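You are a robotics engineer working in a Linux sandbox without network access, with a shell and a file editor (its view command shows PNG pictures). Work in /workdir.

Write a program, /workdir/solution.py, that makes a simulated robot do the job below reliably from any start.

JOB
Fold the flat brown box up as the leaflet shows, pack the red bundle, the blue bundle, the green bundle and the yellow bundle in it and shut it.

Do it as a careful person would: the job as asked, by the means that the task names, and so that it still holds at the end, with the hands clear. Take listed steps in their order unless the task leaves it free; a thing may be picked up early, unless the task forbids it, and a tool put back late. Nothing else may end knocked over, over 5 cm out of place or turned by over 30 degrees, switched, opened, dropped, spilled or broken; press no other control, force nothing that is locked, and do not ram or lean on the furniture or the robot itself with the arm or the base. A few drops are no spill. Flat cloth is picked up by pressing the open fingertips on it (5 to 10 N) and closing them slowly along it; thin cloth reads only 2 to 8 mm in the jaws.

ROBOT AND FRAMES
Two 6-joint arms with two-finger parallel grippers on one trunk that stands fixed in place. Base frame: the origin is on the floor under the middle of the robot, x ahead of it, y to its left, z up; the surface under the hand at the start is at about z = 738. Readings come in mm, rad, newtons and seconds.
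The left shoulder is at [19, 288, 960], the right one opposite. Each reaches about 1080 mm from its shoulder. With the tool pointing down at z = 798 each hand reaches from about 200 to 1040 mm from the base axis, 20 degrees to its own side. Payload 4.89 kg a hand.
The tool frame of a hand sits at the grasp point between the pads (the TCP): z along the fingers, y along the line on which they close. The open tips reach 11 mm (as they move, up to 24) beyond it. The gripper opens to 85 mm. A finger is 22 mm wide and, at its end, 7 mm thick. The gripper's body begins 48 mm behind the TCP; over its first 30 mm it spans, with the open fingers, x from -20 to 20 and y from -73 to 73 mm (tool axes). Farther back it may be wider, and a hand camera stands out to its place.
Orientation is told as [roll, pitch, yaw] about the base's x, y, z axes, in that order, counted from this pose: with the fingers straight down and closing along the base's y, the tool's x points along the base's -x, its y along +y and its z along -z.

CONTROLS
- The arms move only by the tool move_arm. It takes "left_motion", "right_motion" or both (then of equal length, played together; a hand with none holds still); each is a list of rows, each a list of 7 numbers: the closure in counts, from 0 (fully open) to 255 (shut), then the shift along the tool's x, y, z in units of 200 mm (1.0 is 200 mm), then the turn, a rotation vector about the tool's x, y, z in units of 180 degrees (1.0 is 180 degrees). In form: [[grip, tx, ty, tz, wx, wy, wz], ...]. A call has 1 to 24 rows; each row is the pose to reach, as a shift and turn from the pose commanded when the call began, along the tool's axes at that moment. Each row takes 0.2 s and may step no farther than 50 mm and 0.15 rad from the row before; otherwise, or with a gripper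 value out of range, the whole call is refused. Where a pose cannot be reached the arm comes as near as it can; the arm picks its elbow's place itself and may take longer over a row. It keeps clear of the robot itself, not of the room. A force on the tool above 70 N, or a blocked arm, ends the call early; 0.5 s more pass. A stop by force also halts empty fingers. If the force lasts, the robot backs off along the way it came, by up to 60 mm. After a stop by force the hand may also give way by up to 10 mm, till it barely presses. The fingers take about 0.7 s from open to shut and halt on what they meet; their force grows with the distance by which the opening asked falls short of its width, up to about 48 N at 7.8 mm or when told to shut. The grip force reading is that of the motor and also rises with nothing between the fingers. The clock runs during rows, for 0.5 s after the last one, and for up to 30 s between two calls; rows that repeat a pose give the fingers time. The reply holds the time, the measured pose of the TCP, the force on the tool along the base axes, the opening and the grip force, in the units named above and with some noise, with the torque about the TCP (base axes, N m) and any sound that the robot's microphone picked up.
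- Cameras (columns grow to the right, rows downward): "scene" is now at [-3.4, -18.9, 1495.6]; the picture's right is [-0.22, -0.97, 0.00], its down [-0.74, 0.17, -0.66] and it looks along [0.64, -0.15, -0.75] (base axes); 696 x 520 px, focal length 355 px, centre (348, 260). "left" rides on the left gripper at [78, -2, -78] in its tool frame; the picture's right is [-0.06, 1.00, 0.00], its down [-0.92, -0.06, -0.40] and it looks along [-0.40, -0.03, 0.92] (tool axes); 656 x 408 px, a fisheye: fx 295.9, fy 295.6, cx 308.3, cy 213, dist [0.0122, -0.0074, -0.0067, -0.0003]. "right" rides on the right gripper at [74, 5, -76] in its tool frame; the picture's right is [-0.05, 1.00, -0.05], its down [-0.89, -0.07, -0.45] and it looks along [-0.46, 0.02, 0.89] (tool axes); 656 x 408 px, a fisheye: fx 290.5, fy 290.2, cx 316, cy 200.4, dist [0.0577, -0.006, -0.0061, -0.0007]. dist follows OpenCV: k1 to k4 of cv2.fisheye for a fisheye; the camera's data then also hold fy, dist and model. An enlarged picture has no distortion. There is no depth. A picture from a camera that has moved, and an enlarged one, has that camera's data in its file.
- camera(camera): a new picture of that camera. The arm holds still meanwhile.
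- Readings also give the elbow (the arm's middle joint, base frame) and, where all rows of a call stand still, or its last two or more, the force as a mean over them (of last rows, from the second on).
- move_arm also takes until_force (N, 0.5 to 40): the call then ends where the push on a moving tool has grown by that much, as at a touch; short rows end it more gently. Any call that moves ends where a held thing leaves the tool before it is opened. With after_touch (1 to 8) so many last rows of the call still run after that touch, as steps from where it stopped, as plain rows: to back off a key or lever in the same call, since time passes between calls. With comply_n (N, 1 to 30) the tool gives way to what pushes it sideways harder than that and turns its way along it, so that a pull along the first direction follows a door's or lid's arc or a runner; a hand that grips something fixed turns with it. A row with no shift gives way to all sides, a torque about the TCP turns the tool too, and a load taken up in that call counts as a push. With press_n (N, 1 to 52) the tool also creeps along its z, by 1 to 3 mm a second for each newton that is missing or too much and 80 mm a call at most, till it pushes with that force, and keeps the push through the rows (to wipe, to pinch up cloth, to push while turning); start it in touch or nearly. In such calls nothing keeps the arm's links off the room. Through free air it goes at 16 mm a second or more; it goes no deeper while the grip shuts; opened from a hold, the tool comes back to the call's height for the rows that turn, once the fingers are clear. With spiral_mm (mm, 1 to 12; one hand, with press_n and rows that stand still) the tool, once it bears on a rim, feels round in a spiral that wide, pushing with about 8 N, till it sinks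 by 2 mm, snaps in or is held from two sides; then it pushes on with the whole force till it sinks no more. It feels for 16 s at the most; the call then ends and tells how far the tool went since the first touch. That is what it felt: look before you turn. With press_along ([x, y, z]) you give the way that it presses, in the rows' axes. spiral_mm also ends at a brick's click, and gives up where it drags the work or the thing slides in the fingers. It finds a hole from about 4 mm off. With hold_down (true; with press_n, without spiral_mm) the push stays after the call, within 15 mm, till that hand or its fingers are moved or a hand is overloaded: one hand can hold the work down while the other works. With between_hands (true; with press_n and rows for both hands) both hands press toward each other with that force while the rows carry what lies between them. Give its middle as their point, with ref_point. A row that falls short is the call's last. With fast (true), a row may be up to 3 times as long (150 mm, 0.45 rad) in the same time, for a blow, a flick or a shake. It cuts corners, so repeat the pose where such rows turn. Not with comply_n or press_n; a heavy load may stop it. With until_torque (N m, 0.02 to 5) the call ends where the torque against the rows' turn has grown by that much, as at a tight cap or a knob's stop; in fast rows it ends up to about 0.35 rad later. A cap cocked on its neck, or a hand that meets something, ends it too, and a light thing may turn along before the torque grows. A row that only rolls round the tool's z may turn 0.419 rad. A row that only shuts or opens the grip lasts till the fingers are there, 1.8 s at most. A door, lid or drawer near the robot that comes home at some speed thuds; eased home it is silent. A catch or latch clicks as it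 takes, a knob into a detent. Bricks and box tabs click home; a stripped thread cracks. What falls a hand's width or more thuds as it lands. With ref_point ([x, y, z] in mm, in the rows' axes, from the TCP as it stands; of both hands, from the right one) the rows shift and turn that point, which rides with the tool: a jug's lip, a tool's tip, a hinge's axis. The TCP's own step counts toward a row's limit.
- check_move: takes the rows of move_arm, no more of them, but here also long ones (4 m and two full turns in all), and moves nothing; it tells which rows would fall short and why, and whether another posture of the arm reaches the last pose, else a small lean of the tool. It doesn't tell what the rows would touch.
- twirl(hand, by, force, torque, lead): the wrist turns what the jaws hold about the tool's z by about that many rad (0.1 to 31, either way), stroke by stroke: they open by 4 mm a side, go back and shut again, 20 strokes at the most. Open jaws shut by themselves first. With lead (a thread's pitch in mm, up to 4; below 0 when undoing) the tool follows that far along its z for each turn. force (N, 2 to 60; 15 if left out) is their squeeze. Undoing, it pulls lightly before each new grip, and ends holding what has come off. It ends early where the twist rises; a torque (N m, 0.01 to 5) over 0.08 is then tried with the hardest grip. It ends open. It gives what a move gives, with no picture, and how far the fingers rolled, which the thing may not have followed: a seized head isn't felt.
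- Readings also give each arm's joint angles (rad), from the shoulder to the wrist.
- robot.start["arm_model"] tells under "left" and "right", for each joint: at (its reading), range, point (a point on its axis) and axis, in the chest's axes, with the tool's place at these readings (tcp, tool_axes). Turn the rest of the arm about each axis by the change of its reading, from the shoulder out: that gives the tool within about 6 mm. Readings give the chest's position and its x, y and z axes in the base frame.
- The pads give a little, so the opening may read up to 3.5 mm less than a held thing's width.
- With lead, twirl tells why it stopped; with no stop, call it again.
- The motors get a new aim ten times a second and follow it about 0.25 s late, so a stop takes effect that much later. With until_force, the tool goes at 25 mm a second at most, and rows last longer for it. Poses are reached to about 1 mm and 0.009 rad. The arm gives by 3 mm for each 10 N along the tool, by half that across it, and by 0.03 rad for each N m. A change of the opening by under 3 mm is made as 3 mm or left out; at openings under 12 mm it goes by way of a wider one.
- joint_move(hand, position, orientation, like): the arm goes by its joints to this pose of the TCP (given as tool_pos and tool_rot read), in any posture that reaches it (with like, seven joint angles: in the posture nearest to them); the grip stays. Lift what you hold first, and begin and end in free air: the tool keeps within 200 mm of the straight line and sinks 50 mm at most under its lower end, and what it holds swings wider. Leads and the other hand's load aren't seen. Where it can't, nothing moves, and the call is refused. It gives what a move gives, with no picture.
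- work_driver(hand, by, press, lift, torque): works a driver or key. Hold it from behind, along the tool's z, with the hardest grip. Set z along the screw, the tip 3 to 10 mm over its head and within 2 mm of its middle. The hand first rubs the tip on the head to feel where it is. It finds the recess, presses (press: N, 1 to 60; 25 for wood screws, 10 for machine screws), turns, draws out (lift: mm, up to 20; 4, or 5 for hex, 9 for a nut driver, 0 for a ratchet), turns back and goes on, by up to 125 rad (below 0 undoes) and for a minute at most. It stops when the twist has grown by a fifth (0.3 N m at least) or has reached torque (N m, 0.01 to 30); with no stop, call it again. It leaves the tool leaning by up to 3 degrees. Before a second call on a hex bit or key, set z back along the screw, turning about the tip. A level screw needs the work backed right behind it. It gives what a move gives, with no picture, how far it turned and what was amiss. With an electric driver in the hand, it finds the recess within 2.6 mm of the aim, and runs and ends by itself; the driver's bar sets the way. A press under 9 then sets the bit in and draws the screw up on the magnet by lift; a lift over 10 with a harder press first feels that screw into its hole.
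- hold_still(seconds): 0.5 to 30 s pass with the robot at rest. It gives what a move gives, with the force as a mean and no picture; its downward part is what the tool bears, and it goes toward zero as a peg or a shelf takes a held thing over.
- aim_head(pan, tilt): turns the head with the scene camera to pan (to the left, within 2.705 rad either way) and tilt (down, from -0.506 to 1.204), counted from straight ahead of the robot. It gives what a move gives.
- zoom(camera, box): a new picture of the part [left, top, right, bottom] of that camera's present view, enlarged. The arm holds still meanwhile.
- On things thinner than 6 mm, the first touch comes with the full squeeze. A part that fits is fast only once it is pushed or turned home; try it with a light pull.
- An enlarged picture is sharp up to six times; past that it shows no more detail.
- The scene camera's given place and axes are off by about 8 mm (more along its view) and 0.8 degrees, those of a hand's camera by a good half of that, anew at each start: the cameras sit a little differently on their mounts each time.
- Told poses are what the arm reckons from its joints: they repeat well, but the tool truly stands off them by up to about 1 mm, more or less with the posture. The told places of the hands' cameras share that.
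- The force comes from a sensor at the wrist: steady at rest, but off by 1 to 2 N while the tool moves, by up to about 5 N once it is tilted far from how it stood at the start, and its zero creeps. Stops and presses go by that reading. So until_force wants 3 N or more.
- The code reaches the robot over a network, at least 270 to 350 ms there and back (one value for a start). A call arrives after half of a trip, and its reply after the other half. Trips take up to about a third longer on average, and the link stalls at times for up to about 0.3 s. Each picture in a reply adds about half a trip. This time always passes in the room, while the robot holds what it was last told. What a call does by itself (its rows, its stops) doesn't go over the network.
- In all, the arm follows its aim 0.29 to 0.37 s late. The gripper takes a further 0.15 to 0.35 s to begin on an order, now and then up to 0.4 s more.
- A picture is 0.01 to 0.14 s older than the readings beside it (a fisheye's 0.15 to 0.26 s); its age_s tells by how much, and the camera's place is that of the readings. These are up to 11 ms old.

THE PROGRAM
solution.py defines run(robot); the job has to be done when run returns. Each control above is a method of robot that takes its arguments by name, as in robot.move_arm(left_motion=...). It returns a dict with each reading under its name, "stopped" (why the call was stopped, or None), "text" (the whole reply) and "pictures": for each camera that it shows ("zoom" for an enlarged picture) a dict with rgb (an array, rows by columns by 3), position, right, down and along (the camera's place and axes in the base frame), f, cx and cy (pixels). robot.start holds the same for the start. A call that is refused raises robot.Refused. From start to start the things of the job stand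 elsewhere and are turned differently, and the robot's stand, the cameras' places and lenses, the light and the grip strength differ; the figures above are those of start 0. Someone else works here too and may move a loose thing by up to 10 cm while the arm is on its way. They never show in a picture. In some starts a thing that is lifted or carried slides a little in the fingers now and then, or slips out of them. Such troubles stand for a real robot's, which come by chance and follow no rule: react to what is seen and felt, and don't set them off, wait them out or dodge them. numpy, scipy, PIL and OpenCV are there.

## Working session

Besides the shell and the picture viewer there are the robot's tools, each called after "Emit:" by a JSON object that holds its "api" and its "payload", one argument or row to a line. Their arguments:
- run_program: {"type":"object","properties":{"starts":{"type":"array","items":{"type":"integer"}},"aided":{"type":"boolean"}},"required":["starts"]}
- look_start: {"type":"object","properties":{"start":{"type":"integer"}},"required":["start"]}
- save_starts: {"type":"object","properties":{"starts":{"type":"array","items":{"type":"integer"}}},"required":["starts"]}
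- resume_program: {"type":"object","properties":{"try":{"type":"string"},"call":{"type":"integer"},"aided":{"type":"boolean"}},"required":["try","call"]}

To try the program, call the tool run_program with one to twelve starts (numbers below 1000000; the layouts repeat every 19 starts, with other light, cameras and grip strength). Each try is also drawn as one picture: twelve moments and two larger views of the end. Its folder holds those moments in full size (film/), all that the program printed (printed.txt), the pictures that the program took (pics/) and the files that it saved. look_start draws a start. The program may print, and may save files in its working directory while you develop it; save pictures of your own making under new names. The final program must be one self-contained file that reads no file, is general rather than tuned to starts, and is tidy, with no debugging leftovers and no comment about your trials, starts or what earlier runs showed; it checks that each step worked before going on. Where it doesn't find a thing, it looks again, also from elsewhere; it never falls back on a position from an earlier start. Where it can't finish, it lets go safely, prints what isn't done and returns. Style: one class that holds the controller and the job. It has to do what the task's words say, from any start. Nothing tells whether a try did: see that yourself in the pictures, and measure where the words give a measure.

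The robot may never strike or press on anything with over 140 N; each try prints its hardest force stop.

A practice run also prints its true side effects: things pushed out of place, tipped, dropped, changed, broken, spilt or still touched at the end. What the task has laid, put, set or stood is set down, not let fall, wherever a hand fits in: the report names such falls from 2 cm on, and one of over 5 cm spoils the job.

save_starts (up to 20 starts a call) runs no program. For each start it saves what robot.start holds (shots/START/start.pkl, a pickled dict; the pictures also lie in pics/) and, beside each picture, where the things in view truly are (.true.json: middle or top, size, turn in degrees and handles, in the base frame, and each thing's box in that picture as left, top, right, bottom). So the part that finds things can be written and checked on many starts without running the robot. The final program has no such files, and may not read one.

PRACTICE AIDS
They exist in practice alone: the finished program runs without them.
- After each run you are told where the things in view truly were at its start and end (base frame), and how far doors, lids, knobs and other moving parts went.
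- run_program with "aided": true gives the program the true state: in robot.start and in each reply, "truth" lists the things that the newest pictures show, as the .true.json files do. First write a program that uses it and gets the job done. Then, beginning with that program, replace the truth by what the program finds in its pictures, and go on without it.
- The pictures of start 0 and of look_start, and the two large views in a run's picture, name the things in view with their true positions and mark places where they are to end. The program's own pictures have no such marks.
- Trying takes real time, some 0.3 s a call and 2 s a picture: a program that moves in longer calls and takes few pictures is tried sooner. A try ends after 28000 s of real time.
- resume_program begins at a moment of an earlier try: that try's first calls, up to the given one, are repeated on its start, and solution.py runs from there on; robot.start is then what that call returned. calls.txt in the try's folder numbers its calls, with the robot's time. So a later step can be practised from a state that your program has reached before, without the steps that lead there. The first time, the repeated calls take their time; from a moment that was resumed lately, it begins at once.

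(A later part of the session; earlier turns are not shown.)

View /workdir/runs/002_start0/film.png

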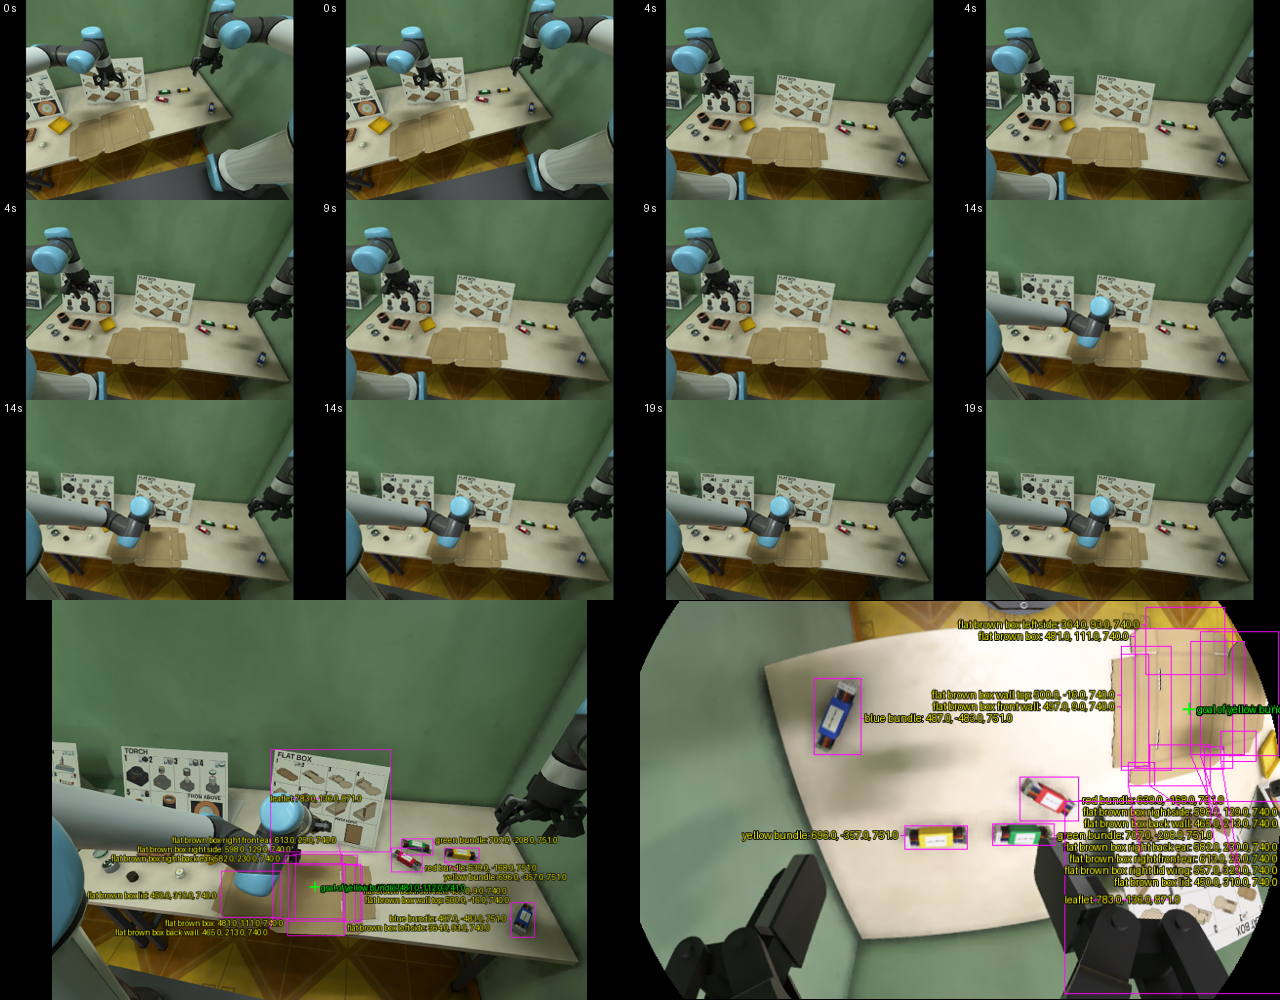

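```bash
cd /workdir; cat > mont.py <<'EOF'
import cv2,numpy as np,sys
def mont(files,out,cols=3,scale=1.0):
    ims=[cv2.imread(f) for f in files]
    ims=[cv2.resize(i,None,fx=scale,fy=scale,interpolation=cv2.INTER_AREA) if scale!=1 else i for i in ims]
    h=max(i.shape[0] for i in ims);w=max(i.shape[1] for i in ims)
    rows=(len(ims)+cols-1)//cols
    M=np.zeros((rows*h,cols*w,3),np.uint8)
    for k,(i,f) in enumerate(zip(ims,files)):
        cv2.putText(i,f.split('/')[-1][:-4],(5,18),0,0.6,(0,0,255),2)
        M[k//cols*h:k//cols*h+i.shape[0],k%cols*w:k%cols*w+i.shape[1]]=i
    cv2.imwrite(out,M); print(M.shape)
if __name__=='__main__':
    mont(sys.argv[4:],sys.argv[1],int(sys.argv[2]),float(sys.argv[3]))
EOF
P=runs/002_start0/pics; python3 mont.py tmp/a.png 2 1 $P/005_zoom.png $P/007_zoom.png $P/006_zoom.png $P/008_zoom.png;  python3 mont.py tmp/b.png 3 1 $P/010_zoom.png $P/012_zoom.png $P/015_zoom.png $P/011_zoom.png $P/014_zoom.png $P/016_zoom.png
```

```text
(1040, 1392, 3)
(1040, 2088, 3)
```

View /workdir/tmp/a.png

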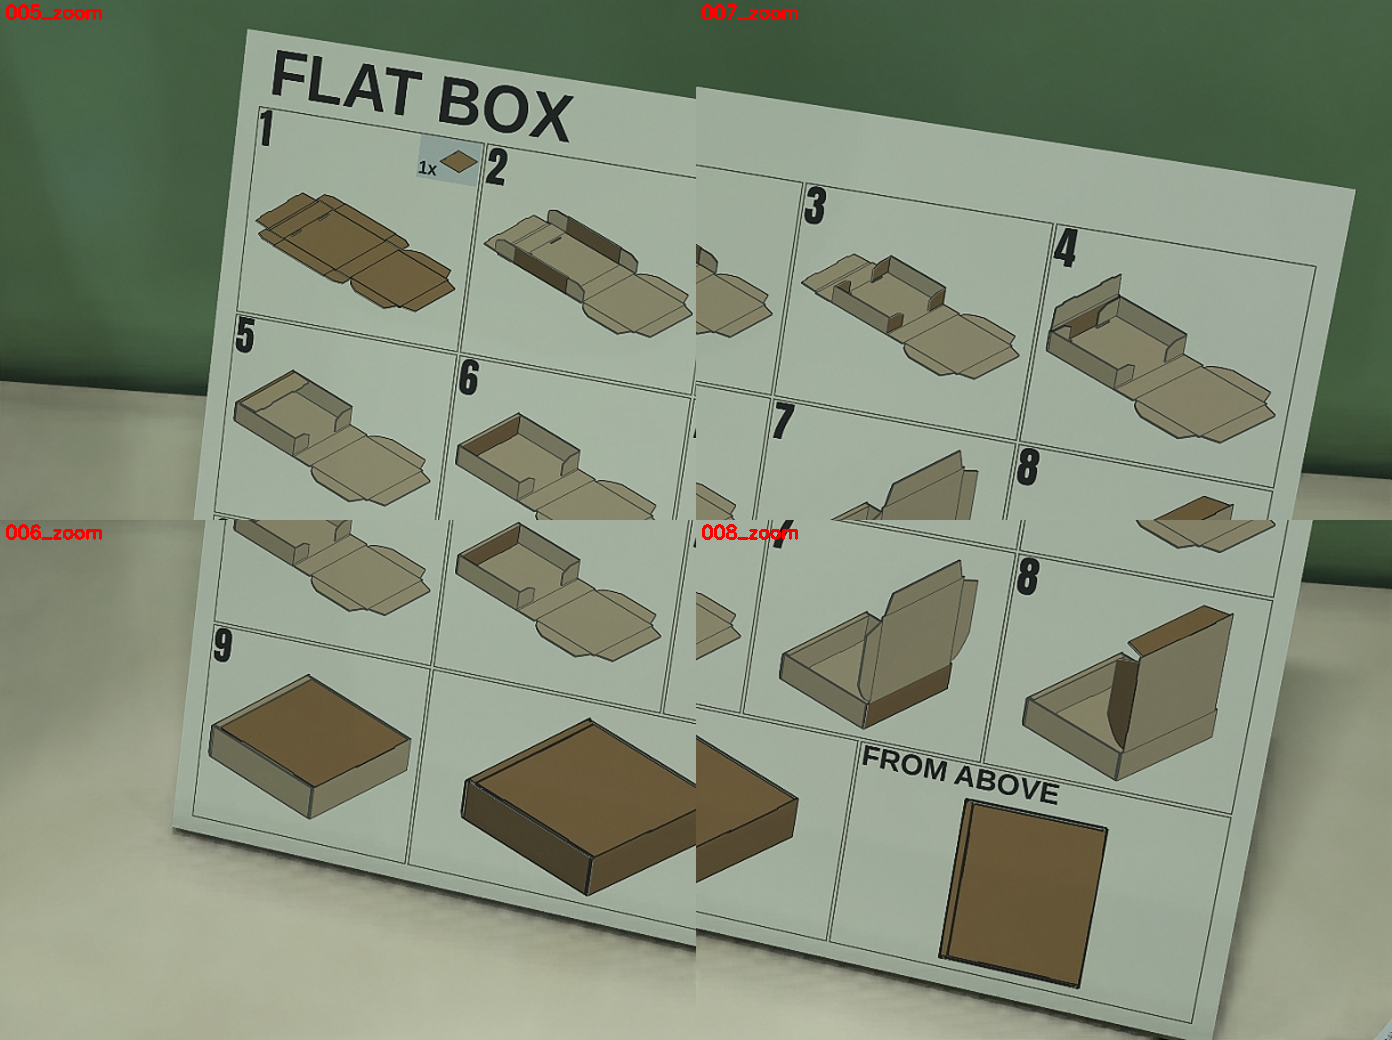

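View /workdir/tmp/b.png

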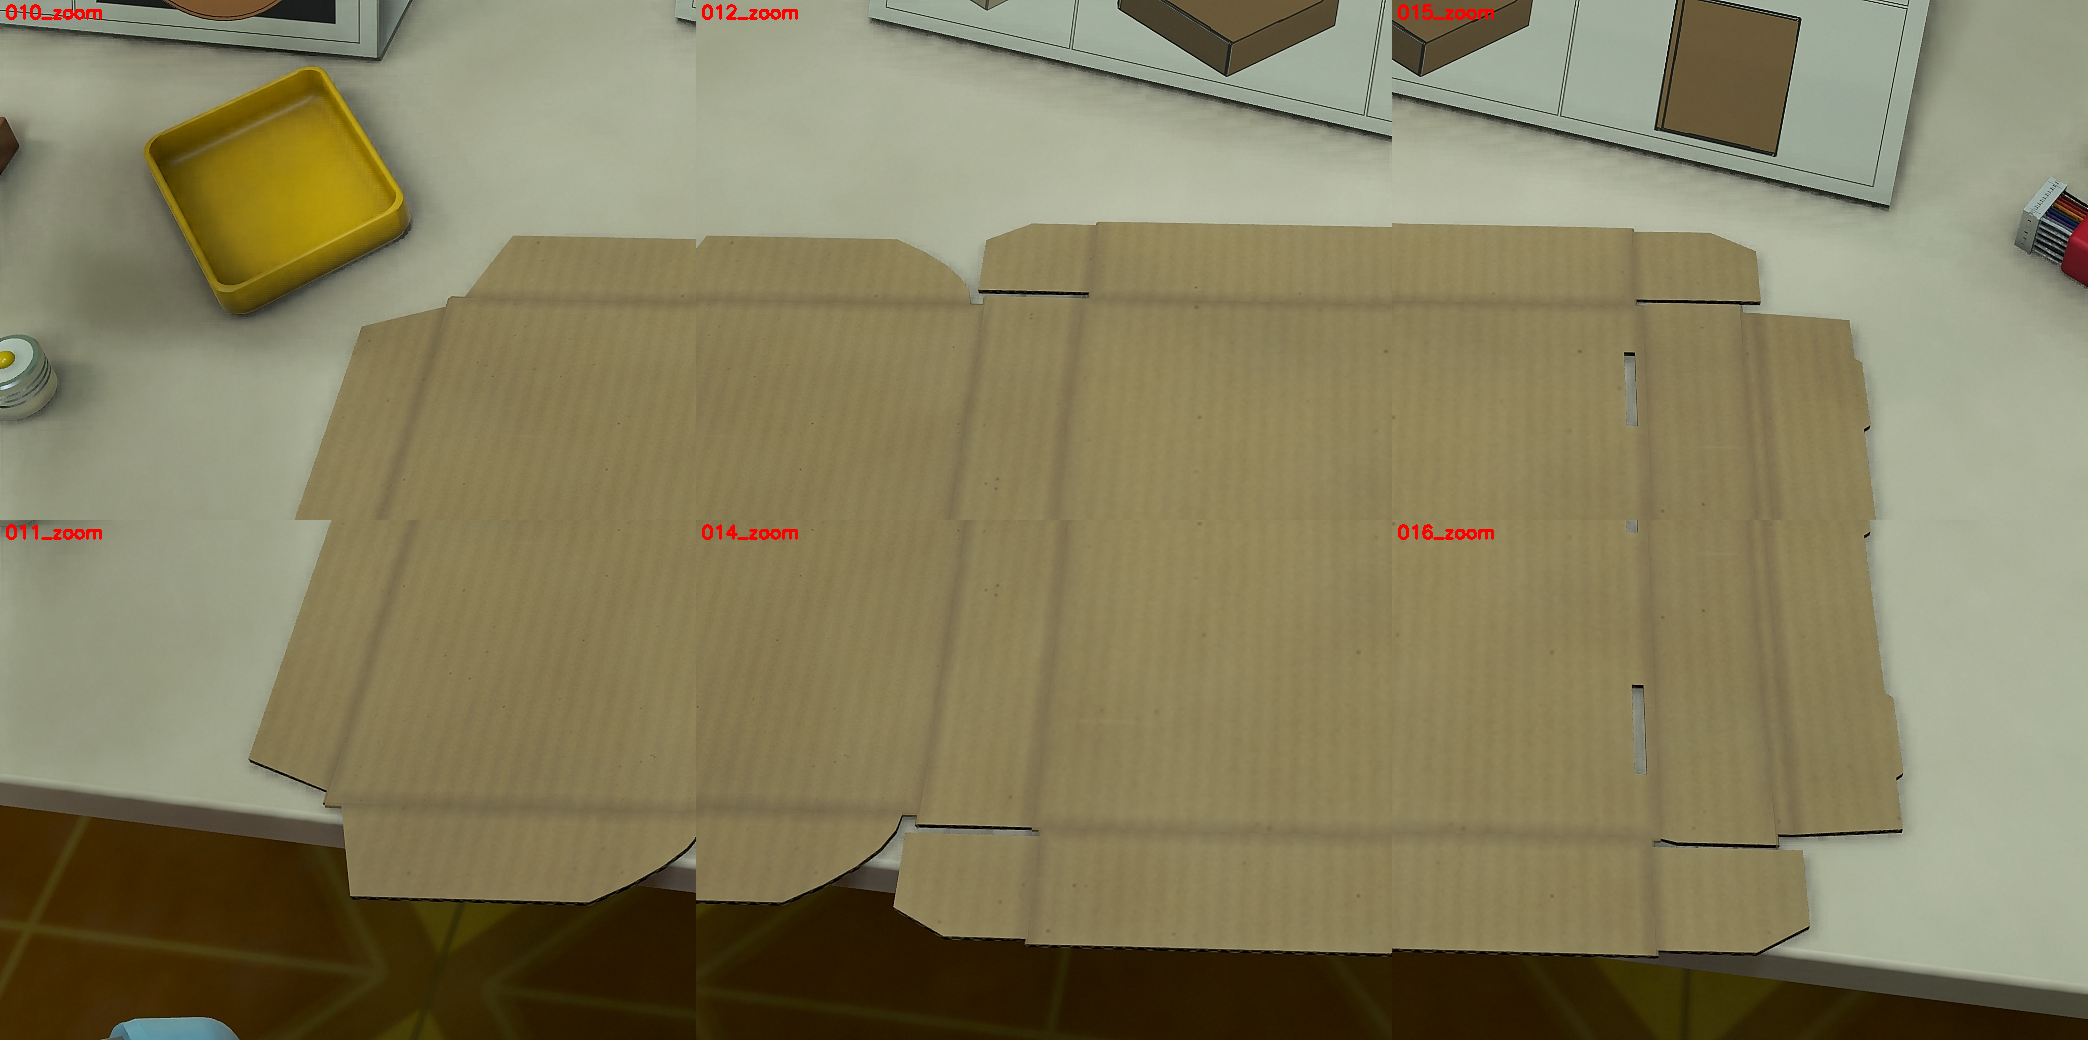

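```bash
cd /workdir; cat > vis.py <<'EOF'
import cv2,numpy as np,json
def load(f):
    p=json.load(open(f[:-4]+'.json'))
    for k in('position','right','down','along'): p[k]=np.array(p[k],float)
    p['rgb']=cv2.imread(f)[:,:,::-1].copy()
    return p
def proj(p,P):
    d=np.asarray(P,float)-p['position']; x=d@p['right'];y=d@p['down'];z=d@p['along']
    if p.get('model')=='fisheye':
        r=np.hypot(x,y)+1e-9; t=np.arctan2(r,z); k=p['dist']
        td=t*(1+k[0]*t**2+k[1]*t**4+k[2]*t**6+k[3]*t**8)
        a,b=x/r*td,y/r*td
    else:
        z=np.maximum(z,1e-3);a,b=x/z,y/z
    return np.stack([p['cx']+p['f']*a,p['cy']+p.get('fy',p['f'])*b],-1)
EOF
python3 -c "
from vis import *
P='runs/002_start0/pics/'
print(open(P+'010_zoom.json').read())
yaw=np.radians(8.75);c=np.array([480.7,110.7,741])
ex=np.array([np.cos(yaw),np.sin(yaw),0]);ey=np.array([-np.sin(yaw),np.cos(yaw),0])
S=3.5
Y,X=np.meshgrid(340-np.arange(int(560*S))/S,170-np.arange(int(340*S))/S)
G=c+X[...,None]*ex+Y[...,None]*ey
out=np.zeros(X.shape+(3,),np.uint8)
for n in (10,11,12,14,15,16):
    p=load(P+f'{n:03d}_zoom.png');uv=proj(p,G).astype('f4')
    im=cv2.remap(p['rgb'],uv[...,0],uv[...,1],cv2.INTER_CUBIC)
    m=(uv[...,0]>2)&(uv[...,0]<693)&(uv[...,1]>2)&(uv[...,1]<517)
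    out[m]=im[m]
cv2.imwrite('tmp/rect.png',out[:,:,::-1])
"
python3 -c "
import json,glob,numpy as np
A={}
for i in range(19):
    T={}
    for f in glob.glob(f'shots/{i}/pics/*.true.json'):
        for t in json.load(open(f))['things']: T[t['name']]=t
    b=T['flat brown box'];c=np.array(b['centre'][:2])
    pts=[np.array(T['flat brown box '+n]['pivot'][:2]) for n in('lid flap','lid','back wall','front wall','inner wall') if 'flat brown box '+n in T]
    ey=pts[0]-pts[-1];ey/=np.linalg.norm(ey);ex=np.array([ey[1],-ey[0]]);M=np.array([ex,ey])
    for n,t in T.items():
        if 'pivot' in t:
            A.setdefault(n,[]).append(np.r_[M@(np.array(t['pivot'][:2])-c),M@(np.array(t['centre'][:2])-c),M@(np.array(t.get('handles',[b['centre']])[0][:2])-c),t['now']])
for n,a in A.items(): print(n,len(a),np.mean(a,0).round(1),np.std(a,0).round(1))
"
```

```text
{"position": [5.6, 15.6, 1509.4], "right": [0.1677, -0.9858, 0.0], "down": [-0.6356, -0.1081, -0.7644], "along": [0.7536, 0.1282, -0.6448], "f": 2096.4, "cx": 1080.7, "cy": -189.1, "age_s": 0.022}
flat brown box right side 17 [9.650e+01 0.000e+00 1.183e+02 1.000e-01 0.000e+00 0.000e+00 0.000e+00] [0.3 0.5 0.3 0.5 0.  0.  0. ]
flat brown box right front ear 6 [ 118.6  -78.6  118.1 -105.5  113.6 -126.2    0. ] [0.5 0.4 0.6 0.3 0.6 0.5 0. ]
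flat brown box right back ear 17 [118.6  78.2 117.7 102.6 113.8 120.6   0. ] [0.2 0.5 0.5 0.5 0.4 0.4 0. ]
flat brown box front wall 16 [-0.000e+00 -8.160e+01  1.000e-01 -1.034e+02  0.000e+00  0.000e+00
  0.000e+00] [0.4 0.5 0.3 0.4 0.  0.  0. ]
flat brown box back wall 19 [ -0.   81.4  -0.  103.1   0.    0.    0. ] [0.3 0.4 0.4 0.4 0.  0.  0. ]
flat brown box wall top 13 [ 1.000e-01 -1.246e+02  1.000e-01 -1.283e+02  0.000e+00  0.000e+00
  0.000e+00] [0.4 0.4 0.5 0.3 0.  0.  0. ]
flat brown box inner wall 11 [-1.000e-01 -1.315e+02  2.000e-01 -1.525e+02  3.000e-01 -1.658e+02
  0.000e+00] [0.3 0.4 0.5 0.2 0.4 0.4 0. ]
flat brown box right lid wing 10 [ 92.  201.4 108.3 204.3 118.9 213.5   0. ] [0.5 0.4 0.4 0.5 0.6 0.5 0. ]
flat brown box left side 19 [-9.660e+01 -2.000e-01 -1.181e+02 -1.000e-01  0.000e+00  0.000e+00
  0.000e+00] [0.3 0.6 0.3 0.4 0.  0.  0. ]
flat brown box left back ear 16 [-118.7   78.  -118.   102.5 -109.2  120.5    0. ] [0.5 0.6 0.4 0.6 0.4 0.5 0. ]
flat brown box left front ear 12 [-118.4  -78.6 -117.6 -105.6 -108.7 -126.4    0. ] [0.4 0.5 0.4 0.5 0.4 0.5 0. ]
flat brown box left lid wing 11 [ -92.   201.  -108.5  204.  -119.3  213.6    0. ] [0.5 0.6 0.5 0.4 0.5 0.5 0. ]
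flat brown box lid 14 [ 1.000e-01  1.246e+02 -2.000e-01  2.012e+02  0.000e+00  0.000e+00
  0.000e+00] [0.3 0.5 0.6 0.5 0.  0.  0. ]
flat brown box lid flap 6 [-2.000e-01  2.774e+02 -0.000e+00  2.947e+02 -1.000e-01  3.046e+02
  0.000e+00] [0.2 0.4 0.5 0.7 0.6 0.4 0. ]
```

View /workdir/tmp/rect.png

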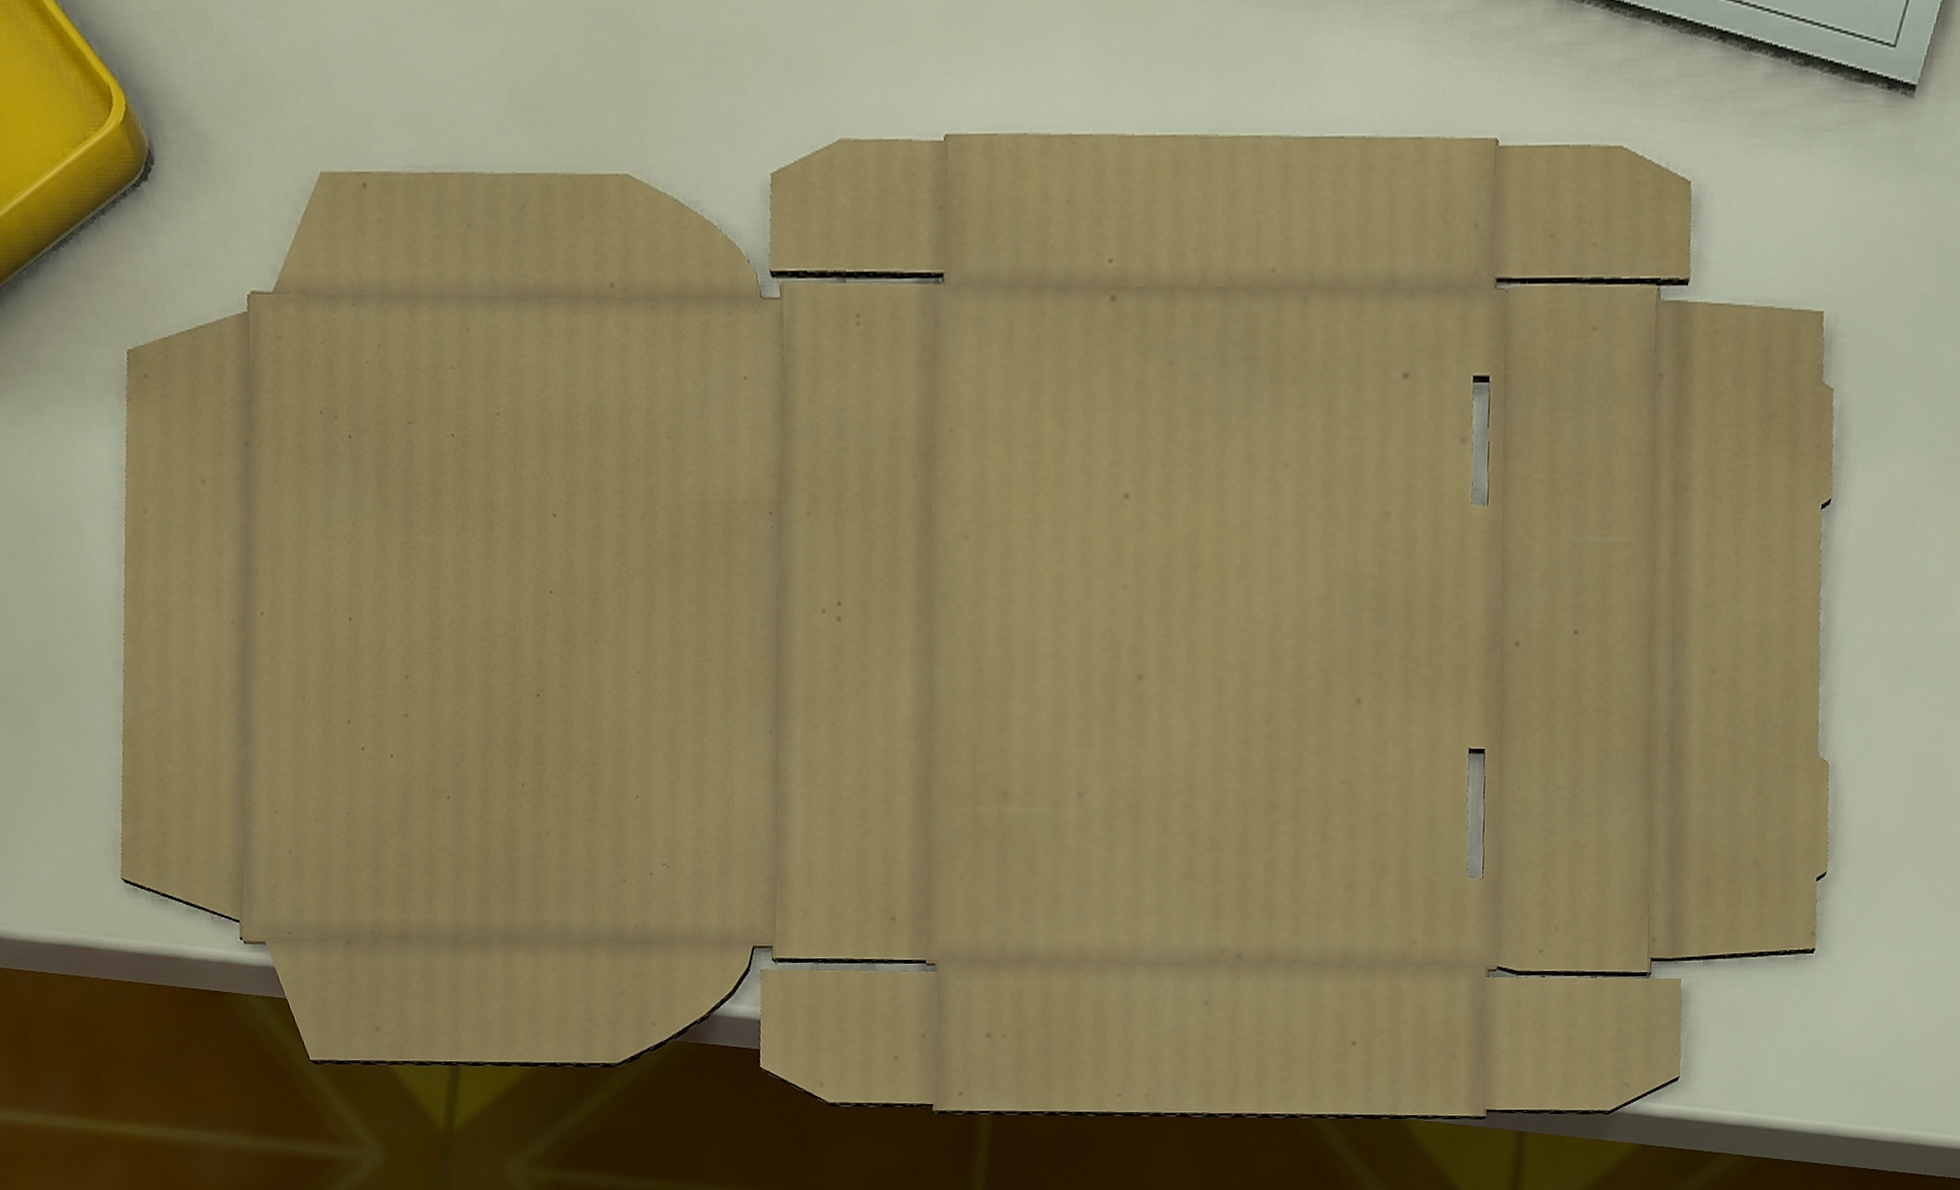

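```bash
cd /workdir; mkdir -p exp; cat > lib.py <<'EOF'
import numpy as np, json, pickle, time, cv2
from scipy.spatial.transform import Rotation as Rot
np.set_printoptions(precision=1,suppress=True,linewidth=200)
R0=np.diag([-1.,1,-1])
def rot(axis,deg):
    a=np.array({'x':(1,0,0),'y':(0,1,0),'z':(0,0,1)}.get(axis,axis) if isinstance(axis,str) else axis,float)
    return Rot.from_rotvec(a/np.linalg.norm(a)*np.radians(deg)).as_matrix()
def V(*a): return np.array(a,float)
class Dev:
    def __init__(s,robot):
        s.r=robot; s.last=robot.start; s.cmd={}; s.grip={}; s.T={}; s.n=0
        s.note(robot.start)
        for h in('left','right'):
            s.cmd[h]=s.pose(h); w=s.last[h+'_gripper_width']; s.grip[h]=255 if w<4 else max(0,round(255*(1-w/85.3)))
    def note(s,r):
        s.last={**s.last,**r}
        s.fresh=set()
        for t in r.get('truth') or []:
            n=t['name'].replace('flat brown box ','');s.T[n]=t;s.fresh.add(n)
        return r
    def call(s,name,**k):
        s.n+=1
        return s.note(getattr(s.r,name)(**k))
    def pose(s,h):
        return V(*s.last[h+'_tool_pos']),Rot.from_euler('xyz',s.last[h+'_tool_rot']).as_matrix()@R0
    def force(s,h): return V(*s.last[h+'_force'])
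    def frame(s,c,yaw): s.c=V(*c); s.B=rot('z',yaw)
    def W(s,p): return s.c+s.B@V(*p)
    def L(s,p): return s.B.T@(V(*p)-s.c)
    def tip(s,p,R,off=(0,0,24)):
        "pose with tool point off at box point p; R: box-frame rotation applied to the fingers-down pose"
        Rw=s.B@R@R0
        return s.W(p)-Rw@V(*off),Rw
    def at(s,h,off=(0,0,24)):
        p,R=s.pose(h); return s.L(p+R@V(*off))
    def interp(s,h,wps,step,turn):
        p0,Ra=s.cmd[h]; g=s.grip[h]; out=[]
        for w in wps:
            p1,Rb=w[:2]
            if len(w)>2: g=w[2]
            rv=Rot.from_matrix(Ra.T@Rb).as_rotvec()
            n=max(1,int(np.ceil(max(np.linalg.norm(p1-p0)/step,np.linalg.norm(rv)/turn))))
            for k in range(1,n+1): out.append((p0+(p1-p0)*k/n,Ra@Rot.from_rotvec(rv*k/n).as_matrix(),g))
            p0,Ra=p1,Rb
        return out
    def move(s,left=None,right=None,step=40,turn=0.14,**opt):
        P={h:s.interp(h,w,step,turn) for h,w in(('left',left),('right',right)) if w}
        n=max(map(len,P.values()))
        for h in P: P[h]+=[P[h][-1]]*(n-len(P[h]))
        for i in range(0,n,24):
            a={}
            for h in P:
                p0,Ra=s.cmd[h]
                a[h+'_motion']=[[float(g),*map(float,Ra.T@(p-p0)/200),*map(float,Rot.from_matrix(Ra.T@R).as_rotvec()/np.pi)] for p,R,g in P[h][i:i+24]]
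            r=s.call('move_arm',**a,**opt)
            for h in P:
                e=P[h][i:i+24][-1]; s.cmd[h]=e[:2]; s.grip[h]=e[2]
                if r['stopped'] or 'press_n' in opt: s.cmd[h]=s.pose(h)
                elif np.linalg.norm(s.pose(h)[0]-e[0])>6: print('   !! short',h,s.pose(h)[0]-e[0])
            s.extra(r)
            if r['stopped']: break
        return r
    def extra(s,r):
        x=[l for l in r['text'].split('\n') if not l.startswith(('time_s','left_','right_','chest','head'))]
        if x or r['stopped']: print('   >>',s.n,r['stopped'],'|',' / '.join(x)[:400])
    def sync(s,h): s.cmd[h]=s.pose(h)
    def show(s,tag,h=None,parts=()):
        o=f'[{s.n}] {tag} t={s.last["time_s"]}'
        for k in ([h] if h else []): o+=f' {k[0]} tip{s.at(k)} F{s.B.T@s.force(k)} w{s.last[k+"_gripper_width"]}'
        for n in parts:
            if n in s.T: o+=f' | {n}={s.T[n].get("now")}'+('' if n in s.fresh else '?')
        if 'flat brown box' in s.fresh:
            b=s.T['flat brown box'];o+=f' box{s.L(b["centre"])} {b["yaw"]} t{b["tilt"]}'
        print(o)
    def angles(s):
        print('   ',{n:t['now'] for n,t in s.T.items() if 'now' in t and n in s.fresh})
    def zoomat(s,P,half,cam='scene'):
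        if cam!='scene' or not hasattr(s,'sc'):
            p=s.call('camera',camera=cam)['pictures'][cam]
            if cam=='scene': s.sc=p
        else: p=s.sc
        d=V(*P)-p['position'];x,y,z=d@p['right'],d@p['down'],d@p['along'];H,Wd=p['rgb'].shape[:2]
        if cam=='scene': a,b=x/z,y/z
        else:
            r=np.hypot(x,y);t=np.arctan2(r,z);t*=1+p['dist'][0]*t*t;a,b=x/r*t,y/r*t
        u,v=p['cx']+p['f']*a,p['cy']+p['f']*b;w=half*p['f']/np.linalg.norm(d);hh=w*H/Wd
        return s.call('zoom',camera=cam,box=[int(max(0,u-w)),int(max(0,v-hh)),int(min(Wd,u+w)),int(min(H,v+hh))])['pictures']['zoom']
    def snap(s,name,P,half=150,cam='scene'):
        p=s.zoomat(P,half,cam); cv2.imwrite(f's_{name}.png',p['rgb'][:,:,::-1]); return p
EOF
cat > exp/e1.py <<'EOF'
def run(robot):
    s=Dev(robot); s.frame([480.7,110.7,738],8.75)
    t=time.time()
    # look at the right gripper from the left hand's camera
    Rr=rot('z',0)@R0
    r=s.move(right=[(V(560,-150,1000),Rr,255)],left=[(V(450,250,1000),R0)])
    print(time.time()-t,r.keys(),r['pictures'].keys(),len(r.get('truth') or []))
    s.call('aim_head',pan=0.0,tilt=0.8)
    p=s.call('camera',camera='scene')['pictures']['scene']; s.sc=p
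    d=V(560,-150,1000)-p['position']; d/=np.linalg.norm(d)
    def look(name,Rr,g):
        s.move(right=[(V(560,-150,1000),Rr,g)]*5)
        q=s.snap(name,s.pose('right')[0]-Rr[:,2]*50,125)
        pickle.dump((q,s.pose('right'),s.last['right_gripper_width']),open(name+'.pkl','wb'))
        print(name,s.pose('right')[0],s.last['right_joint angles'],s.last['right_gripper_width'])
    z=np.cross(V(0,0,1),d); z/=np.linalg.norm(z)
    Ra=np.column_stack([-d,np.cross(z,-d),z])
    look('closed',Ra,255); look('half',Ra,128); look('open',Ra,0); look('side',Ra@rot('z',90),255)
    s.move(right=[(V(500,-200,950),R0,255)])
    for g in (255,240,225,200,170,128,85,40,0):
        s.move(right=[(*s.cmd['right'],g)]*3); print(g,s.last['right_gripper_width'])
    I=np.eye(3)
    for g in(0,128,255):
        s.move(right=[(*s.tip((0,-230,20),I),g)]*3); s.show('above','right')
        s.move(right=[s.tip((0,-230,-20),I)],step=2,until_force=4); s.show('touch','right')
        print(s.last['text'][:300])
        s.call('hold_still',seconds=0.5); s.show('still','right')
        p,R=s.cmd['right']; s.move(right=[(p+V(0,0,10),R)]); s.show('up10','right'); s.sync('right')
    print(time.time()-t)
EOF
cat lib.py exp/e1.py > solution.py
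```

```text
(no output)
```

Emit:
{"api": "run_program", "payload": {
  "starts": [0],
  "aided": true
}}

```text
start 0: the program ran to its end; ended at 68 s after 33 calls; force stops 0; side effects: none; picture: runs/003_start0/film.png
truly, at the start (base frame, mm): flat brown box middle [481.0, 111.0, 740.0], turned 9.0 degrees; red bundle middle [639.0, -168.0, 751.0], turned -31.0 degrees; flat brown box inside top [481.0, 112.0, 741.0], turned 9.0 degrees; blue bundle middle [487.0, -483.0, 751.0], turned 57.0 degrees; green bundle middle [707.0, -208.0, 751.0], turned 173.0 degrees; yellow bundle middle [696.0, -357.0, 751.0], turned 179.0 degrees; flat brown box right side middle [598.0, 129.0, 740.0], turned to 0.0 degrees (shut 90.0, open 0.0); leaflet middle [783.0, 136.0, 871.0], turned -97.0 degrees; flat brown box right front ear middle [613.0, 25.0, 740.0], turned to -0.0 degrees (shut 90.0, open 0.0); flat brown box right back ear middle [582.0, 230.0, 740.0], turned to 0.0 degrees (shut 90.0, open 0.0); flat brown box front wall middle [497.0, 9.0, 740.0], turned to -0.0 degrees (shut 90.0, open 0.0); flat brown box back wall middle [465.0, 213.0, 740.0], turned to -0.0 degrees (shut 90.0, open 0.0); flat brown box wall top middle [500.0, -16.0, 740.0], turned to -0.0 degrees (shut 90.0, open 0.0); flat brown box inner wall middle [504.0, -40.0, 740.0], turned to 0.0 degrees (shut 90.0, open 0.0); flat brown box right lid wing middle [557.0, 329.0, 740.0], turned to 0.0 degrees (shut 90.0, open 0.0); flat brown box left side middle [364.0, 93.0, 740.0], turned to 0.0 degrees (shut 90.0, open 0.0)
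truly, at the end (base frame, mm): flat brown box middle [481.0, 111.0, 740.0], turned 9.0 degrees; red bundle middle [639.0, -168.0, 751.0], turned -31.0 degrees; flat brown box inside top [481.0, 112.0, 741.0], turned 9.0 degrees; blue bundle middle [487.0, -483.0, 751.0], turned 57.0 degrees; green bundle middle [707.0, -208.0, 751.0], turned 173.0 degrees; yellow bundle middle [696.0, -357.0, 751.0], turned 179.0 degrees; flat brown box inner wall middle [504.0, -40.0, 740.0], turned to 0.0 degrees (shut 90.0, open 0.0); flat brown box wall top middle [500.0, -16.0, 740.0], turned to -0.0 degrees (shut 90.0, open 0.0); flat brown box front wall middle [497.0, 9.0, 740.0], turned to -0.0 degrees (shut 90.0, open 0.0); flat brown box left front ear middle [380.0, -11.0, 740.0], turned to -0.0 degrees (shut 90.0, open 0.0); flat brown box right front ear middle [613.0, 25.0, 740.0], turned to -0.0 degrees (shut 90.0, open 0.0); flat brown box left side middle [364.0, 93.0, 740.0], turned to 0.0 degrees (shut 90.0, open 0.0); flat brown box right side middle [598.0, 129.0, 740.0], turned to 0.0 degrees (shut 90.0, open 0.0); flat brown box back wall middle [465.0, 213.0, 740.0], turned to -0.0 degrees (shut 90.0, open 0.0); flat brown box lid middle [450.0, 310.0, 740.0], turned to 0.0 degrees (shut 90.0, open 0.0); flat brown box left back ear middle [349.0, 194.0, 740.0], turned to 0.0 degrees (shut 90.0, open 0.0)
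truly, parts that move: flat brown box right side turns from 90 (shut) to 0 (open) degrees: 0 at the start, 0 to 0 on the way, 0 at the end; flat brown box right front ear turns from 90 (shut) to 0 (open) degrees: -0 at the start, -0 to -0 on the way, -0 at the end; flat brown box right back ear turns from 90 (shut) to 0 (open) degrees: 0 at the start, 0 to 0 on the way, 0 at the end; flat brown box front wall turns from 90 (shut) to 0 (open) degrees: -0 at the start, -0 to -0 on the way, -0 at the end; flat brown box back wall turns from 90 (shut) to 0 (open) degrees: -0 at the start, -0 to -0 on the way, -0 at the end; flat brown box wall top turns from 90 (shut) to 0 (open) degrees: -0 at the start, -0 to -0 on the way, -0 at the end; flat brown box inner wall turns from 90 (shut) to 0 (open) degrees: 0 at the start, 0 to 0 on the way, 0 at the end; flat brown box right lid wing turns from 90 (shut) to 0 (open) degrees: 0 at the start, 0 to 0 on the way, 0 at the end
 9.0 t0
   >> 26 None | right joints allow a turn about the tool's z of: [2.793, -3.142]
[26] above t=54.2 r tip[  -0.8 -230.8   20.1] F[ 0.2  0.4 -0.5] w42.8 box[0.3 0.3 2. ] 9.0 t0
   >> 27 stopped in row 13 (right hand): the force on the tool changed by as much as was asked; the commanded pose now lies on the row's line, as far along as the tool got | right joints allow a turn about the tool's z of: [2.793, -3.142] / stopped in row 13 (right hand): the force on the tool changed by as much as was asked; the commanded pose now lies on the row's line, as far along as the tool got
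[27] touch t=57.7 r tip[  -1.1 -230.8   -1.7] F[ 0.7 -0.1  0. ] w42.8 box[0.3 0.3 2. ] 9.0 t0
time_s: 57.7
left_tool_pos: [449.8, 249.7, 1000.2]
left_tool_rot: [0.0, 0.0, 0.0]
left_force: [0.3, -0.2, -0.3]
left_ft_torque: [0.02, 0.04, -0.01]
left_gripper_width: 85.3
left_grasp_force: 0.0
left_joint angles: [0.091, -0.148, 0.0, 2.08, 1.93, 1.571, 0.091]
left_elbow: [-2.9, 418.9, 1380.0]
right
[28] still t=59.0 r tip[  -1.  -230.7   -1.6] F[ 0.3 -0.2 -0.1] w42.8 box[0.3 0.3 2. ] 9.0 t0
   >> 29 None | right joints allow a turn about the tool's z of: [2.793, -3.142]
[29] up10 t=60.2 r tip[  -1.1 -230.6    8.3] F[ 0.  -0.6  0.5] w42.8 box[0.3 0.3 2. ] 9.0 t0
   >> 30 None | right joints allow a turn about the tool's z of: [2.793, -3.142]
[30] above t=61.8 r tip[   0.2 -229.9   20.1] F[ 0.2 -0.   0.5] w0.0 box[0.3 0.3 2. ] 9.0 t0
   >> 31 stopped in row 12 (right hand): the force on the tool changed by as much as was asked; the commanded pose now lies on the row's line, as far along as the tool got | right joints allow a turn about the tool's z of: [2.793, -3.142] / stopped in row 12 (right hand): the force on the tool changed by as much as was asked; the commanded pose now lies on the row's line, as far along as the tool got
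[31] touch t=65.1 r tip[  -0.1 -229.9    0.2] F[0.6 0.9 0.3] w0.0 box[0.3 0.3 2. ] 9.0 t0
time_s: 65.1
left_tool_pos: [449.8, 249.7, 1000.2]
left_tool_rot: [0.0, 0.0, 0.0]
left_force: [0.2, -0.3, -0.4]
left_ft_torque: [0.04, 0.02, -0.01]
left_gripper_width: 85.3
left_grasp_force: 0.0
left_joint angles: [0.091, -0.148, 0.0, 2.08, 1.93, 1.571, 0.091]
left_elbow: [-2.9, 418.9, 1380.0]
right
[32] still t=66.4 r tip[   0.  -229.9    0.2] F[0.7 0.9 0.2] w0.0 box[0.3 0.3 2. ] 9.0 t0
   >> 33 None | right joints allow a turn about the tool's z of: [2.793, -3.142]
[33] up10 t=67.6 r tip[  -0.1 -230.    10.5] F[-0.1 -0.1  0.2] w0.0 box[0.3 0.3 2. ] 9.0 t0
44.98002314567566
```

```bash
cd /workdir; R=runs/003_start0; ls $R $R/pics | head -60; grep -v -E '^(left_|time_s|right$)' $R/printed.txt | cut -c1-420 | head -48
```

```text
runs/003_start0:
calls.txt
closed.pkl
film
film.png
half.pkl
open.pkl
pics
printed.txt
s_closed.png
s_half.png
s_open.png
s_side.png
side.pkl
solution.py

runs/003_start0/pics:
000_left.json
000_left.png
000_right.json
000_right.png
000_scene.json
000_scene.png
003_scene.json
003_scene.png
005_zoom.json
005_zoom.png
008_zoom.json
008_zoom.png
010_zoom.json
010_zoom.png
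013_zoom.json
013_zoom.png
   >> 1 None | left joints allow a turn about the tool's z of: [3.142, -2.967] / right joints allow a turn about the tool's z of: [2.793, -3.316]
1.8948228359222412 dict_keys(['stopped', 'text', 'time_s', 'left_tool_pos', 'left_tool_rot', 'left_force', 'left_ft_torque', 'left_gripper_width', 'left_grasp_force', 'left_joint angles', 'left_elbow', 'right_tool_pos', 'right_tool_rot', 'right_force', 'right_ft_torque', 'right_gripper_width', 'right_grasp_force', 'right_joint angles', 'right_elbow', "left joints allow a turn about the tool's z of", "right joints all
   >> 4 None | right hand out of reach, approached as far as the arm can: row 13 (row 13: the arm can't take that pose from this posture; short by 0.0 mm and 0.052 rad) / right joints allow a turn about the tool's z of: [2.269, -4.189]
closed [ 560.2 -151.5 1000.2] [-0.23, 0.41, 0.0, 2.323, 2.943, 0.045, 0.902] 0.0
   >> 6 None | right joints allow a turn about the tool's z of: [2.269, -4.189]
half [ 560.1 -151.3 1000.3] [-0.23, 0.41, 0.0, 2.321, 2.943, 0.044, 0.901] 42.5
   >> 8 None | right joints allow a turn about the tool's z of: [2.269, -4.189]
open [ 560.1 -151.3 1000.3] [-0.23, 0.41, 0.0, 2.321, 2.943, 0.044, 0.901] 85.3
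   >> 10 None | right joints allow a turn about the tool's z of: [0.698, -5.76]
side [ 559.8 -151.5 1000.4] [-0.23, 0.387, 0.0, 2.323, 2.852, 0.047, 2.407] 0.0
   !! short right [59.8 49.  50.6]
   >> 12 None | right hand out of reach, approached as far as the arm can: row 1 (row 1: the arm can't take that pose from this posture; short by 4.0 mm and 0.122 rad) / right joints allow a turn about the tool's z of: [1.047, -5.411]
   !! short right [59.9 48.7 50.5]
   >> 13 None | right joints allow a turn about the tool's z of: [0.698, -5.585]
255 0.0
   !! short right [59.9 48.7 50.5]
   >> 14 None | right joints allow a turn about the tool's z of: [0.698, -5.585]
240 6.1
   !! short right [59.9 48.7 50.5]
   >> 15 None | right joints allow a turn about the tool's z of: [0.698, -5.585]
225 10.1
   !! short right [59.9 48.7 50.5]
   >> 16 None | right joints allow a turn about the tool's z of: [0.698, -5.585]
200 18.0
   !! short right [59.9 48.7 50.5]
   >> 17 None | right joints allow a turn about the tool's z of: [0.698, -5.585]
170 28.1
   !! short right [59.9 48.7 50.5]
   >> 18 None | right joints allow a turn about the tool's z of: [0.698, -5.585]
128 42.8
   !! short right [59.9 48.7 50.5]
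   >> 19 None | right joints allow a turn about the tool's z of: [0.698, -5.585]
85 56.9
   !! short right [59.9 48.7 50.5]
   >> 20 None | right joints allow a turn about the tool's z of: [0.698, -5.585]
40 72.0
   !! short right [59.9 48.7 50.5]
   >> 21 None | right joints allow a turn about the tool's z of: [0.698, -5.585]
0 85.0
   !! short right [ 62.1  -6.2 203.4]
   >> 22 None | right hand out of reach, approached as far as the arm can: row 2 (row 2: joint 6 at its end (1 is at the shoulder); short by 39.0 mm and 0.035 rad) / right joints allow a turn about the tool's z of: [0.0, -6.109]
[22] above t=43.3 r tip[  69.5 -223.4  245.8] F[ 1.5 -0.  -0.2] w85.0 box[0.3 0.3 2. ] 9.0 t0
   !! short right [ 65.5   5.7 243. ]
   >> 23 None | right hand out of reach, approached as far as the arm can: row 8 (row 8: joint 6 at its end (1 is at the shoulder); short by 4.0 mm and 0.017 rad) / right joints allow a turn about the tool's z of: [0.0, -6.109]
[23] touch t=45.9 r tip[  74.3 -212.   245.1] F[ 1.2  0.7 -0.3] w85.0 box[0.3 0.3 2. ] 9.0 t0
[24] still t=47.3 r tip[  74.3 -212.   245.2] F[ 1.7  0.5 -0.2] w85.0 box[0.3 0.3 2. ] 9.0 t0
   !! short right [ 63.4  -4.2 233.7]
   >> 25 None | right joints allow a turn about the tool's z of: [0.175, -5.934]
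```

```bash
cd /workdir; python3 -c "
from vis import *
import pickle
o=[]
for n in('closed','half','open','side'):
    q,(p,R),w=pickle.load(open(f'runs/003_start0/{n}.pkl','rb'))
    S=3.2
    U,Z=np.meshgrid(-80+np.arange(int(160*S))/S,-170+np.arange(int(210*S))/S)
    if n=='side': U=U+30
    G=p+U[...,None]*R[:,0 if n=='side' else 1]+Z[...,None]*R[:,2]
    uv=proj(q,G).astype('f4');im=cv2.remap(q['rgb'],uv[...,0],uv[...,1],cv2.INTER_CUBIC)
    im=(255*(im/255.)**0.55).astype('u1')
    for z in range(-160,40,20):
        y=int((z+170)*S);im[y,::4]=(255,0,0);cv2.putText(im,str(z),(0,y),0,0.4,(255,0,0))
    for u in range(-60,120,20):
        x=int((u-U[0,0])*S)
        if 0<=x<im.shape[1]: im[::4,x]=(255,0,0);cv2.putText(im,str(u),(x,12),0,0.4,(255,0,0))
    o.append(im)
cv2.imwrite('tmp/a.png',np.hstack(o)[:,:,::-1])
"
```

```text
(no output)
```

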